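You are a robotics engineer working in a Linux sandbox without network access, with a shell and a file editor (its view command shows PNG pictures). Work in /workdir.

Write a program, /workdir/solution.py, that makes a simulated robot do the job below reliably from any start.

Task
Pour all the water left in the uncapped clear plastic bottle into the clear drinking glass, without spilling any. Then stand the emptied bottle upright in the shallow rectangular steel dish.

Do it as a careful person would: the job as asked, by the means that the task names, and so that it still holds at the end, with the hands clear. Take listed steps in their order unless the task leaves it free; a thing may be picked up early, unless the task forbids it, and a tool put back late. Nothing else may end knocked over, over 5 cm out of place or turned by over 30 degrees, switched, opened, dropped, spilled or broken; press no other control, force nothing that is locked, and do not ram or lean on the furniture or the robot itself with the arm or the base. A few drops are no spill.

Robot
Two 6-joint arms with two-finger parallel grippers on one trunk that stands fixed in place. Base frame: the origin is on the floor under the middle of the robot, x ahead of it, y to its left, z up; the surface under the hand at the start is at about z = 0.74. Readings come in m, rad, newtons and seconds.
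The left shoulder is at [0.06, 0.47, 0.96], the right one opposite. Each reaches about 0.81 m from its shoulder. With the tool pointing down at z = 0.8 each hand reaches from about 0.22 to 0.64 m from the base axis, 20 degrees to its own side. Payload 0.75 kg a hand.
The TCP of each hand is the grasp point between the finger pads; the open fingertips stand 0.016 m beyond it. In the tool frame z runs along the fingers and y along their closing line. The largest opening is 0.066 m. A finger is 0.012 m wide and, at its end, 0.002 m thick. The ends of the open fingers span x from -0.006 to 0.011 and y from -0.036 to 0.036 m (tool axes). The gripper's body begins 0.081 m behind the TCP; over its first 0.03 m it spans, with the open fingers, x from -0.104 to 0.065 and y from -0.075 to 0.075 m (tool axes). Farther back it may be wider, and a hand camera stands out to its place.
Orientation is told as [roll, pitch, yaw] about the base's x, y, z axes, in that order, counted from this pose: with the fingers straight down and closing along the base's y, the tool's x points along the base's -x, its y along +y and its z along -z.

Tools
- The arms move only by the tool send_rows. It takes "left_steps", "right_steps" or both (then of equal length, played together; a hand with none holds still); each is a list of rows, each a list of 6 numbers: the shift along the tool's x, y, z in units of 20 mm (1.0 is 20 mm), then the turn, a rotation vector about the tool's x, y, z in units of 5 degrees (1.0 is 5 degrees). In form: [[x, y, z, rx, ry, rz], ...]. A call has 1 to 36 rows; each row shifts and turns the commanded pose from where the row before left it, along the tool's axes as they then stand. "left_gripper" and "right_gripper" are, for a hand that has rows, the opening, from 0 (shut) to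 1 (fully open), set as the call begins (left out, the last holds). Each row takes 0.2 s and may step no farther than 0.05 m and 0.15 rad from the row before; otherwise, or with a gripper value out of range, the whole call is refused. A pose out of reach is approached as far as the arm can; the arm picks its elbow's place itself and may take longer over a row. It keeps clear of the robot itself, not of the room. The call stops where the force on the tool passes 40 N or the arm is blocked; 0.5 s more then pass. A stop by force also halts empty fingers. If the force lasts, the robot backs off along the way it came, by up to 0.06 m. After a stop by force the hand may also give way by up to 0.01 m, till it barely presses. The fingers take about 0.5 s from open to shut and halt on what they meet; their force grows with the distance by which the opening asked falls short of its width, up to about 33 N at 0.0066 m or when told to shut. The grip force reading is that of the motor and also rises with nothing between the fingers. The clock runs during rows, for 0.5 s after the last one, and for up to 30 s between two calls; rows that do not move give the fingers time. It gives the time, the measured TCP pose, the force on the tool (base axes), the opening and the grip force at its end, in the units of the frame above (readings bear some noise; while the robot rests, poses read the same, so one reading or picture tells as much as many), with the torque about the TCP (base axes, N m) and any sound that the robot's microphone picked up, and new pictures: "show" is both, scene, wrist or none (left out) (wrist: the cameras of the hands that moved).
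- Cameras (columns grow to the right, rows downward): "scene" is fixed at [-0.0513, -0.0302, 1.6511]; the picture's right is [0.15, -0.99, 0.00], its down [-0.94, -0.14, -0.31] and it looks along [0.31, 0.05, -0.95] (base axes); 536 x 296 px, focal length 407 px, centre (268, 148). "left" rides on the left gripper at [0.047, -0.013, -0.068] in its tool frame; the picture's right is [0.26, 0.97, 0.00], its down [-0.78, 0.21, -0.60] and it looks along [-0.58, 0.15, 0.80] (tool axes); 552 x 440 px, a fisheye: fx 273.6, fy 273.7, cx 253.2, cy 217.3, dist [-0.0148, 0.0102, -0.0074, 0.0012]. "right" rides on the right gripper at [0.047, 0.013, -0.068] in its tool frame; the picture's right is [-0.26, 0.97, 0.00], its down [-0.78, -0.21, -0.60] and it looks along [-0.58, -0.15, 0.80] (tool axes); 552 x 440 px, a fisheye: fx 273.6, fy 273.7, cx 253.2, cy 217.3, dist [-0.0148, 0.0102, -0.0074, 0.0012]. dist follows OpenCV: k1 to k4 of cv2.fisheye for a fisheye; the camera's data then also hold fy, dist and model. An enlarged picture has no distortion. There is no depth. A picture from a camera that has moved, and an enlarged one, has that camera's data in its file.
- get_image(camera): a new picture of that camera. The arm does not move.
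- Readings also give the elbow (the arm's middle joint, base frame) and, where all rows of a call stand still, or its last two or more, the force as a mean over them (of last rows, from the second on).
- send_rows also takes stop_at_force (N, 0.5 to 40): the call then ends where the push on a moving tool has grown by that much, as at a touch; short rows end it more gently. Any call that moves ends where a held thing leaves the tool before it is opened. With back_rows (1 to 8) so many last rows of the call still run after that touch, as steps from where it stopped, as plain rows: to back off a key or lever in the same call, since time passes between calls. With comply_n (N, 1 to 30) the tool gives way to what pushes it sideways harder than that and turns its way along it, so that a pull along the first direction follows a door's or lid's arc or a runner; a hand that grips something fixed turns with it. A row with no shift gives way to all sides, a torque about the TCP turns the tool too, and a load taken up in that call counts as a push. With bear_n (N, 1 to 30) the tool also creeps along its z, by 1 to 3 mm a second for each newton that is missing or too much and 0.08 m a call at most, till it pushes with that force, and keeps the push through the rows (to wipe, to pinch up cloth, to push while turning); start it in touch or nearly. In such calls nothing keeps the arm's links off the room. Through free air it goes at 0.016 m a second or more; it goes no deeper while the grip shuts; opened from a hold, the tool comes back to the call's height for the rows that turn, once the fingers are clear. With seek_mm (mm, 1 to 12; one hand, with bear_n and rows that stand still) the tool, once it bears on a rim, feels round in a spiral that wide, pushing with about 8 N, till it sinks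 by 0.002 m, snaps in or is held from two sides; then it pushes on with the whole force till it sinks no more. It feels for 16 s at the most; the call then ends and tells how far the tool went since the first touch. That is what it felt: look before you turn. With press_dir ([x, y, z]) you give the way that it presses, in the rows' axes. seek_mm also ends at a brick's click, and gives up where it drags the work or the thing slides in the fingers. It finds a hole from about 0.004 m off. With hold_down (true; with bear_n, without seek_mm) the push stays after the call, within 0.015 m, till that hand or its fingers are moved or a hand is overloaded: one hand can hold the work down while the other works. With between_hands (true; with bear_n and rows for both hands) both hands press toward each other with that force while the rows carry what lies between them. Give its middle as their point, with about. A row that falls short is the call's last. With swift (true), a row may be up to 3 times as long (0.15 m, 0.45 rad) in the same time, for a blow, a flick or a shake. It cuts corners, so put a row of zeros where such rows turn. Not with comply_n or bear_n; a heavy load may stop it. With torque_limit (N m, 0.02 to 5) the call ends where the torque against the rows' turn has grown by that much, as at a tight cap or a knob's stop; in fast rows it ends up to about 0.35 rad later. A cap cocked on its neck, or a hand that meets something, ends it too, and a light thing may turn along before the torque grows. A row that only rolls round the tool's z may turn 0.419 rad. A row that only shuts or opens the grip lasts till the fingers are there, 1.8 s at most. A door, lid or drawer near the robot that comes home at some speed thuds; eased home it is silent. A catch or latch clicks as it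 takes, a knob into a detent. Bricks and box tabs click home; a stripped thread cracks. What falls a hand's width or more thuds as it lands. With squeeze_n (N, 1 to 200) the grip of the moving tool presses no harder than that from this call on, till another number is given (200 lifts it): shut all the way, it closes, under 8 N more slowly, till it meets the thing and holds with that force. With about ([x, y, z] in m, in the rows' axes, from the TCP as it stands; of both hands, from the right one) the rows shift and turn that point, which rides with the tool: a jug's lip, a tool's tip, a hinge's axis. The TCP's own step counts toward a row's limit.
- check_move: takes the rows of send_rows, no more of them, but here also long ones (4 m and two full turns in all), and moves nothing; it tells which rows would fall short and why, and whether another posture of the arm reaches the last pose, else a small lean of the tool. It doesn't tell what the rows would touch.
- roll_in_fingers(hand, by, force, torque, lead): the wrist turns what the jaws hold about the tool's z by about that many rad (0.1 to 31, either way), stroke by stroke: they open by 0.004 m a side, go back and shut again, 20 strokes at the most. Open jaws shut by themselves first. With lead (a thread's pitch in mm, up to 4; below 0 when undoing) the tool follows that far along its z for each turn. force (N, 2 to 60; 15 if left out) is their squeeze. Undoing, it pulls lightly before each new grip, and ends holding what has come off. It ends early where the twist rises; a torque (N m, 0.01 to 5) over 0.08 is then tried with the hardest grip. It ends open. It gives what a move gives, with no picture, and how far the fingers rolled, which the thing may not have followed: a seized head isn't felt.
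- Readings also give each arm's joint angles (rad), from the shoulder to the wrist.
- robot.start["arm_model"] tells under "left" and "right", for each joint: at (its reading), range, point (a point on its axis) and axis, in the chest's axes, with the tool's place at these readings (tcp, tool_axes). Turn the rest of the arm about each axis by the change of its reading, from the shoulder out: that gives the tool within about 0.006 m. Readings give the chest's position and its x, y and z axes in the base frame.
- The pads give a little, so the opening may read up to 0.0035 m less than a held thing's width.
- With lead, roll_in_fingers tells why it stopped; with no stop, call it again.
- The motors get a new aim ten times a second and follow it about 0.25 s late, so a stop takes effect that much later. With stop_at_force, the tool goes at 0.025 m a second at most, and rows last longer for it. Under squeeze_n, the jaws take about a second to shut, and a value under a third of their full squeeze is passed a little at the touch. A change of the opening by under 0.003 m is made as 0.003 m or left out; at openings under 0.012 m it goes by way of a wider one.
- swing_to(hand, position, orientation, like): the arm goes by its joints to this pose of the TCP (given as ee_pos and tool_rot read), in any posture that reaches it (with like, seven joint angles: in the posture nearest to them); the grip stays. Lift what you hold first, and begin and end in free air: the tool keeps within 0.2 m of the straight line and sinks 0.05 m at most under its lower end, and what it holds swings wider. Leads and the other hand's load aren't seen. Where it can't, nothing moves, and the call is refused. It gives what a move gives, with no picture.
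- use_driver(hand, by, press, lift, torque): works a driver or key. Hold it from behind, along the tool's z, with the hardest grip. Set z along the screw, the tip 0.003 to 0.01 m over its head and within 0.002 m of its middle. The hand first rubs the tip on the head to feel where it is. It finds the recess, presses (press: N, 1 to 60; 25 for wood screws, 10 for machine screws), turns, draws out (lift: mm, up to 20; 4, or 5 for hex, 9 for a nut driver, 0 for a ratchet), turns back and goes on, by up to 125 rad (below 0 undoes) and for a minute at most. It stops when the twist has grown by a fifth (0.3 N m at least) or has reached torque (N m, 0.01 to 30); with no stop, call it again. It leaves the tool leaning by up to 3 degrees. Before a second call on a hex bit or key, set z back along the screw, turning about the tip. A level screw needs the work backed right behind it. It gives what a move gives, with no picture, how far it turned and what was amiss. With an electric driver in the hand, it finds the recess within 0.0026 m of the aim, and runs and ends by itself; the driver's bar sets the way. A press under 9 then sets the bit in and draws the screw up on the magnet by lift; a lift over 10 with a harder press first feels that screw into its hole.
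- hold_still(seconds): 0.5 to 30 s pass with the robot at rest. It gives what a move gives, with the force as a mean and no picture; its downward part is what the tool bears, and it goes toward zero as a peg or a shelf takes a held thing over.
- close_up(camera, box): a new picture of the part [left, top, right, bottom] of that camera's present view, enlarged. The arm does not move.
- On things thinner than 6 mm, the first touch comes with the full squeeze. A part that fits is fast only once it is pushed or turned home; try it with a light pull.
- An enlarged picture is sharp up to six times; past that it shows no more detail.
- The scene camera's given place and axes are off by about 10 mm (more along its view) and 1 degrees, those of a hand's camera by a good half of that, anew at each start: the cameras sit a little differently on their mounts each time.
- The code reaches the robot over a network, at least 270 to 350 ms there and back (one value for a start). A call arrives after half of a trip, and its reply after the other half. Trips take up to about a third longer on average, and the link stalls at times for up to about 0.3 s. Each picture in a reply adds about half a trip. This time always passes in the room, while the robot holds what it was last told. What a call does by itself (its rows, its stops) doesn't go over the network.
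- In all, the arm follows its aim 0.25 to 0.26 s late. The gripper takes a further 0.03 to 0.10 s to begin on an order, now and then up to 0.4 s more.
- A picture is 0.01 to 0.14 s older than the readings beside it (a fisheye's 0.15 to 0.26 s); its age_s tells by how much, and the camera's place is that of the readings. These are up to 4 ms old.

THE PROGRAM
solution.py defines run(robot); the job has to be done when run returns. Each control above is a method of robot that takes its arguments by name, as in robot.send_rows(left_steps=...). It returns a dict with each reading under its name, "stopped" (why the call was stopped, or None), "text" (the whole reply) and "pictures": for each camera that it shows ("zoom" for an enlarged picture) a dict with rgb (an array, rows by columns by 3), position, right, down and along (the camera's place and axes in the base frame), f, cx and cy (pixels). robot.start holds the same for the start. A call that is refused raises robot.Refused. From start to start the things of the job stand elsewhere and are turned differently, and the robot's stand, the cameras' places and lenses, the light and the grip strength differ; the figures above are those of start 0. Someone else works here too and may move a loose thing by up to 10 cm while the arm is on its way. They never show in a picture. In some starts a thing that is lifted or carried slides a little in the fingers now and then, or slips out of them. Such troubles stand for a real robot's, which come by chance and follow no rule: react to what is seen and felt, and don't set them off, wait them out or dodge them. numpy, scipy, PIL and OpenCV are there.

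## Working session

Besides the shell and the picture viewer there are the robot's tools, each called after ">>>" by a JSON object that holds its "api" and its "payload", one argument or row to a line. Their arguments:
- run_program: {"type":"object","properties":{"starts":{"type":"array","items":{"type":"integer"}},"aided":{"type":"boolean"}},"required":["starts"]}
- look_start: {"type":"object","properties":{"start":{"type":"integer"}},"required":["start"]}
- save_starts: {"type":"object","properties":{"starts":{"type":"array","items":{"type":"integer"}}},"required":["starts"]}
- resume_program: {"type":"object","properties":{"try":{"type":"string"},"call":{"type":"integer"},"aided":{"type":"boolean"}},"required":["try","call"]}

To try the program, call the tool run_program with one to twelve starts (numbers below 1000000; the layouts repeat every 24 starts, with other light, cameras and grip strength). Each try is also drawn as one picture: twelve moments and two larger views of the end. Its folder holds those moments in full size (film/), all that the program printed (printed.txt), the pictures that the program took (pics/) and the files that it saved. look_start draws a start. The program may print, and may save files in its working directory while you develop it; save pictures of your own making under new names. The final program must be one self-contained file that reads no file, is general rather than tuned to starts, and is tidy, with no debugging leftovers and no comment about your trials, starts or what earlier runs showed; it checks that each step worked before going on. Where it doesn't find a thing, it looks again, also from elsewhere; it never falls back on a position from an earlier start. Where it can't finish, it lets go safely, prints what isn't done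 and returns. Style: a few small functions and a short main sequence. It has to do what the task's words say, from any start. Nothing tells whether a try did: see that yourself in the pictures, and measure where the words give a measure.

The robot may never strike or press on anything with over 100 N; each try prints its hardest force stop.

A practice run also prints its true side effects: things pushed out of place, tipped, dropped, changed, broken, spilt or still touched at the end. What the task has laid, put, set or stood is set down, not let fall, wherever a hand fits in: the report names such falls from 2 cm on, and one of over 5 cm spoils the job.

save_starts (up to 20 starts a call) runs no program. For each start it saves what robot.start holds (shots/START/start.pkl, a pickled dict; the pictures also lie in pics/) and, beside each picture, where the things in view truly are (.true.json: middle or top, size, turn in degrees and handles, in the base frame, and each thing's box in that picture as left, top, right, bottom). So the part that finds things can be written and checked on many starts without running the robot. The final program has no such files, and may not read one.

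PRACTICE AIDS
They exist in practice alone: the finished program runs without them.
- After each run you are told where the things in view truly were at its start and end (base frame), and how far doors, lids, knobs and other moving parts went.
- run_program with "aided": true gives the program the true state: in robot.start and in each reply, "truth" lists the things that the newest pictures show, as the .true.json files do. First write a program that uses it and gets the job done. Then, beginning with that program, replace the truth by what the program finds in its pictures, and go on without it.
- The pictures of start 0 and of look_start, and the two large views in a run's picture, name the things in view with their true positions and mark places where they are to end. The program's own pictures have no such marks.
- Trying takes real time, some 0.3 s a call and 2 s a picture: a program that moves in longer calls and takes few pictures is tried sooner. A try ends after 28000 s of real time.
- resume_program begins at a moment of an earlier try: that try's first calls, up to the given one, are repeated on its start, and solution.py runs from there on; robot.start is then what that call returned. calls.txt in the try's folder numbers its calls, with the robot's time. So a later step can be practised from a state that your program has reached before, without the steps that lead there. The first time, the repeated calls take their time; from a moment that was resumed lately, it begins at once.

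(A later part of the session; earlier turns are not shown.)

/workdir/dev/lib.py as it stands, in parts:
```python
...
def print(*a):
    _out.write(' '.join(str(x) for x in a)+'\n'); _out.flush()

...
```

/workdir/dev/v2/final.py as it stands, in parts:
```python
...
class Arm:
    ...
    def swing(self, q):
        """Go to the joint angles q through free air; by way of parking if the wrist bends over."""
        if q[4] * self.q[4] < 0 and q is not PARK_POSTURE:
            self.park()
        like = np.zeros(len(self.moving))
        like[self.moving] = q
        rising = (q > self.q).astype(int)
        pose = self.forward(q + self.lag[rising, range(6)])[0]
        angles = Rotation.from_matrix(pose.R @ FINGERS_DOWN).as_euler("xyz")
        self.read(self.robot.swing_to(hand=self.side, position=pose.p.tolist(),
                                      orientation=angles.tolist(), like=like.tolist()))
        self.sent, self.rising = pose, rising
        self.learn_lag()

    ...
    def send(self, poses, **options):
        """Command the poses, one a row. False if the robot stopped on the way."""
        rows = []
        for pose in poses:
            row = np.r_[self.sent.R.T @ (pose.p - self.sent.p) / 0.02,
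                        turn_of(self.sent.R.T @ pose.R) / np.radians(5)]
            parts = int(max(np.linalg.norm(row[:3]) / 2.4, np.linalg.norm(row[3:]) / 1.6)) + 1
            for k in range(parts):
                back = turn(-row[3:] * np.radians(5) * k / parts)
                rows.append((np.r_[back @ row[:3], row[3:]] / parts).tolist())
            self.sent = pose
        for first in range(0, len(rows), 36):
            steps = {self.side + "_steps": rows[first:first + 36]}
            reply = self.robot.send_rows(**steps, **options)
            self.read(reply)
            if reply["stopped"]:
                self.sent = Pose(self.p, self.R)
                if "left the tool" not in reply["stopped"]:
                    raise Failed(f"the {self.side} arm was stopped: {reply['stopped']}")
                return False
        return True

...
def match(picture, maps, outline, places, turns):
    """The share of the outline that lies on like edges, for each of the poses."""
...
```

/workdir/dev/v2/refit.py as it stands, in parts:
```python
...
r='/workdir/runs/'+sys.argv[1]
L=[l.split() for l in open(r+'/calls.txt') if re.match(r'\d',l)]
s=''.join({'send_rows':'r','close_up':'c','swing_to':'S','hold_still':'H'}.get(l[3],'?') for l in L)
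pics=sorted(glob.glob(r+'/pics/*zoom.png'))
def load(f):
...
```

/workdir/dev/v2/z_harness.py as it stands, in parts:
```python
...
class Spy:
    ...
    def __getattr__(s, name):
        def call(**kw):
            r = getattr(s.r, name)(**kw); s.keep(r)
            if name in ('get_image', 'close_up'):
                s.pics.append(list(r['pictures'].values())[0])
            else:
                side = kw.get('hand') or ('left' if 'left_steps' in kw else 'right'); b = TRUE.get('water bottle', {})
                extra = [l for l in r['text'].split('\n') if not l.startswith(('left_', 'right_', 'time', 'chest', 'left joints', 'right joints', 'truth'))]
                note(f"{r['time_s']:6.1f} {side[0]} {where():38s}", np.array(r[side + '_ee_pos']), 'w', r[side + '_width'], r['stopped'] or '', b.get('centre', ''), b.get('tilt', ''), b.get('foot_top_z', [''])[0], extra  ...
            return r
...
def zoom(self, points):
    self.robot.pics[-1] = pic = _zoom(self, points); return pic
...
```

View /workdir/dev/w.png

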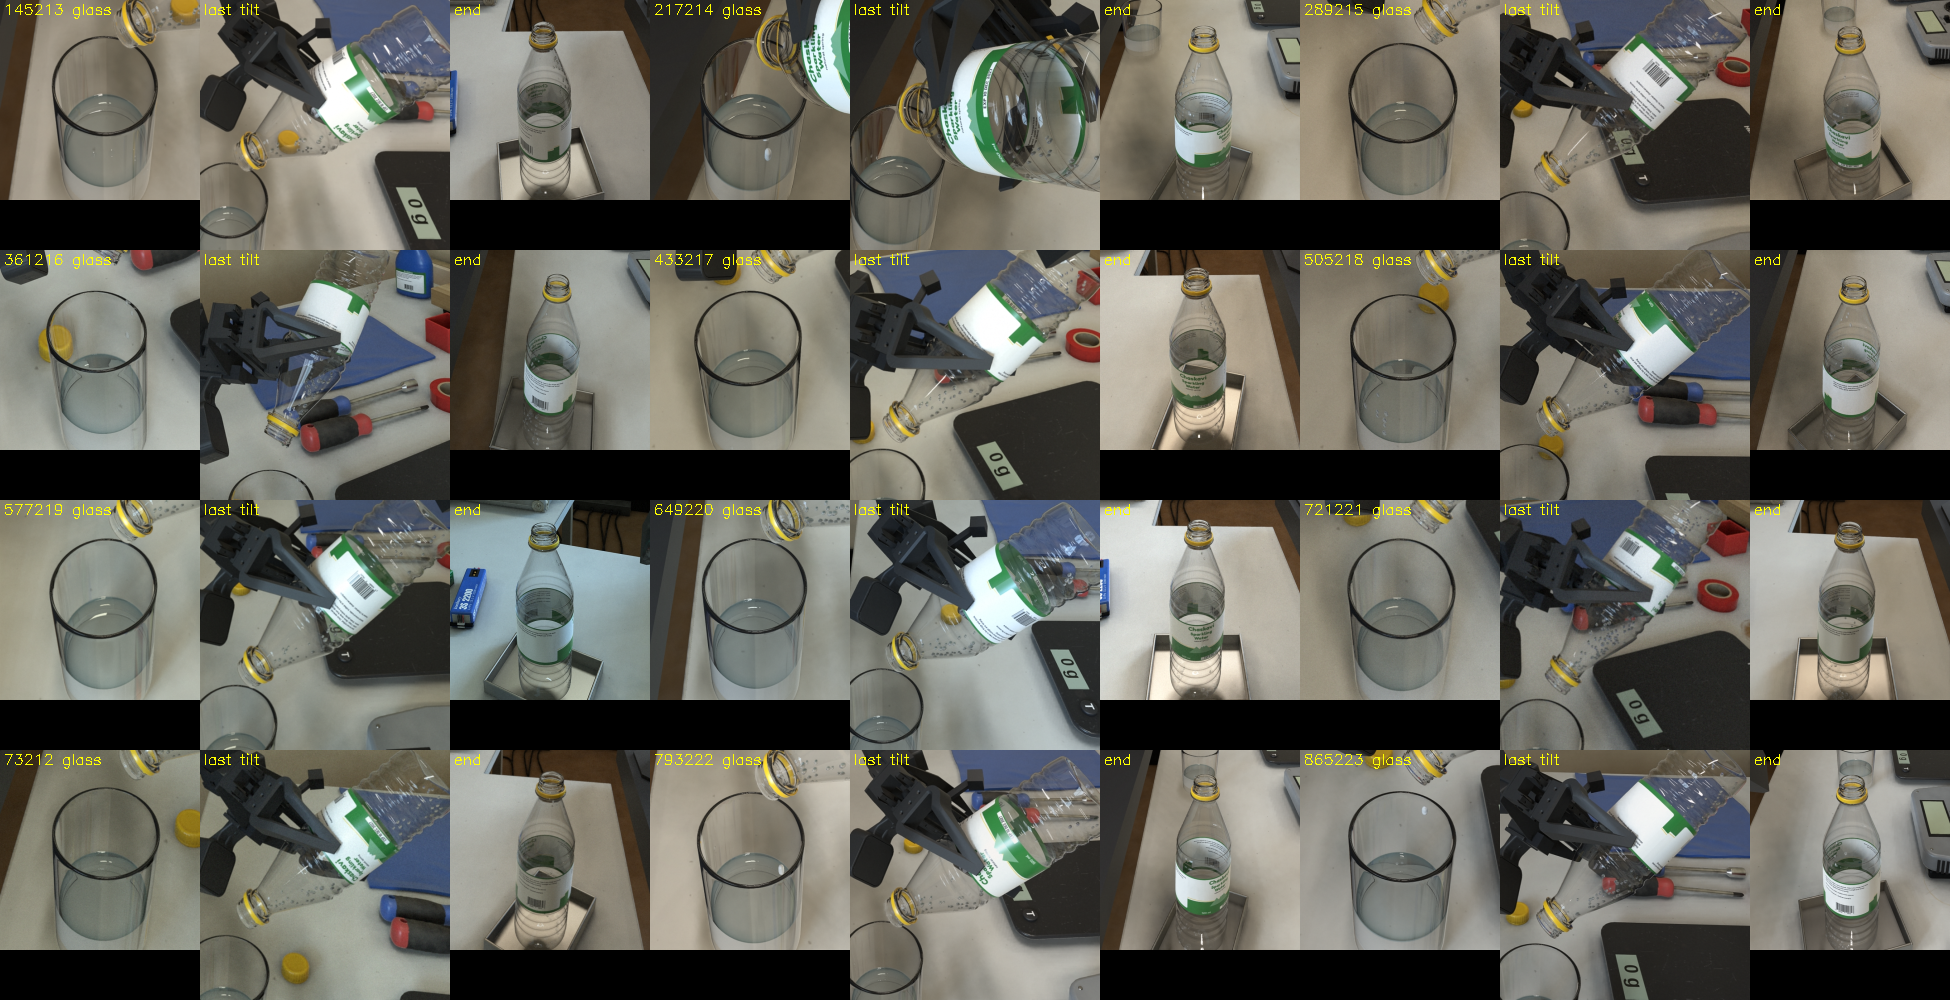

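```bash
cd /workdir/dev/v2; cat > lifts2.py <<'E'
import sys,glob,cv2,numpy as np,re
rows=[]
for s in sys.argv[1:]:
    r=glob.glob(f'/workdir/runs/04[45]_start{s}')[0]
    calls=[l.split()[-1] for l in open(r+'/calls.txt') if re.match(r'\d',l)]
    seq=''.join({'swing_to':'W','send_rows':'r','close_up':'.'}.get(c,'H') for c in calls)
    pics=sorted(glob.glob(r+'/pics/*zoom.png')); tiles=[]
    for m in list(re.finditer(r'r\.\.r\.\.r\.r+',seq))[:4]:
        for k,txt in ((seq[:m.start()+8].count('.')-1,'before'),(seq[:m.end()].count('.'),'lifted')):
            im=cv2.imread(pics[k])[::-1,::-1]; f=min(200/im.shape[1],260/im.shape[0]); im=cv2.resize(im,None,fx=f,fy=f,interpolation=cv2.INTER_AREA)
            t=np.zeros((260,200,3),np.uint8); t[:im.shape[0],:im.shape[1]]=im; cv2.putText(t,f'{s} {txt}',(3,14),0,0.45,(0,255,255),1); tiles.append(t)
    rows.append(np.hstack(tiles))
cv2.imwrite('/workdir/dev/w.png',np.vstack(rows))
E
python lifts2.py 217214 865223; for r in /workdir/runs/04[45]*; do echo -n "$(basename $r | sed 's/.*start//'):"; grep -E '^[0-9]' $r/calls.txt | awk '{c=substr($NF,1,2); if(c=="sw")c="W"; else if(c=="se")c="r"; else if(c=="cl")c="."; else c="H"; printf "%s",c} END{print ""}' | python -c "
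import sys,re; s=input(); a,b=s.split('H'); f=lambda x:len(re.findall(r'Wr\.r+\.\.r+\.\.r+\.r',x)); print(f(a),f(b),end='  ')"; done
```

```text
6000:1 0  6001:1 1  6002:1 0  6003:1 0  6004:1 1  6005:1 0  6006:1 0  6007:1 0  6008:1 1  6009:1 0  6010:1 0  6011:1 0  145213:1 1  217214:4 0  289215:1 0  361216:1 0  433217:1 1  505218:1 0  577219:1 1  649220:1 1  721221:1 1  73212:1 1  793222:1 0  865223:4 0  
```

View /workdir/dev/w.png

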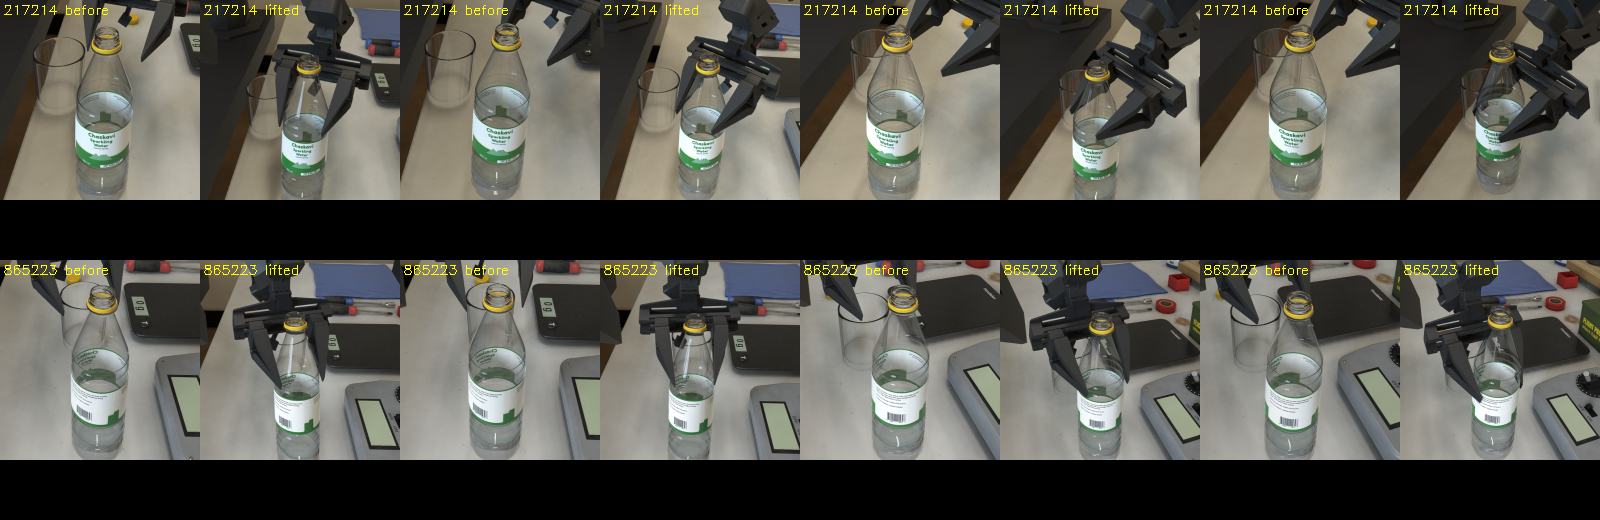

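```bash
cd /workdir; cmp solution.py runs/045_start865223/solution.py && cmp solution.py runs/044_start6000/solution.py && echo same; grep -n "^import\|^from" solution.py; grep -nE "#.*(trial|start [0-9]|earlier|debug|run [0-9])" solution.py; for r in runs/030*; do echo "$r $(tail -1 $r/calls.txt) $(head -c 200 $r/printed.txt)"; done
```

```text
same
7:from collections import namedtuple
8:from contextlib import suppress
9:from itertools import product
11:import cv2
12:import numpy as np
13:from scipy.spatial.transform import Rotation
runs/030_start2000 117 207.6 s close_up 
runs/030_start2001 114 201.1 s close_up 
runs/030_start2002 114 204.3 s close_up 
runs/030_start2003 149 260.4 s close_up 
runs/030_start2004 159 268.0 s close_up 
runs/030_start2005 194 333.6 s close_up 
runs/030_start2006 63 120.6 s send_rows Not done: pouring the water into the glass and standing the bottle in the dish, because the right arm did not get where it was sent.
runs/030_start2007 116 197.6 s close_up 
```

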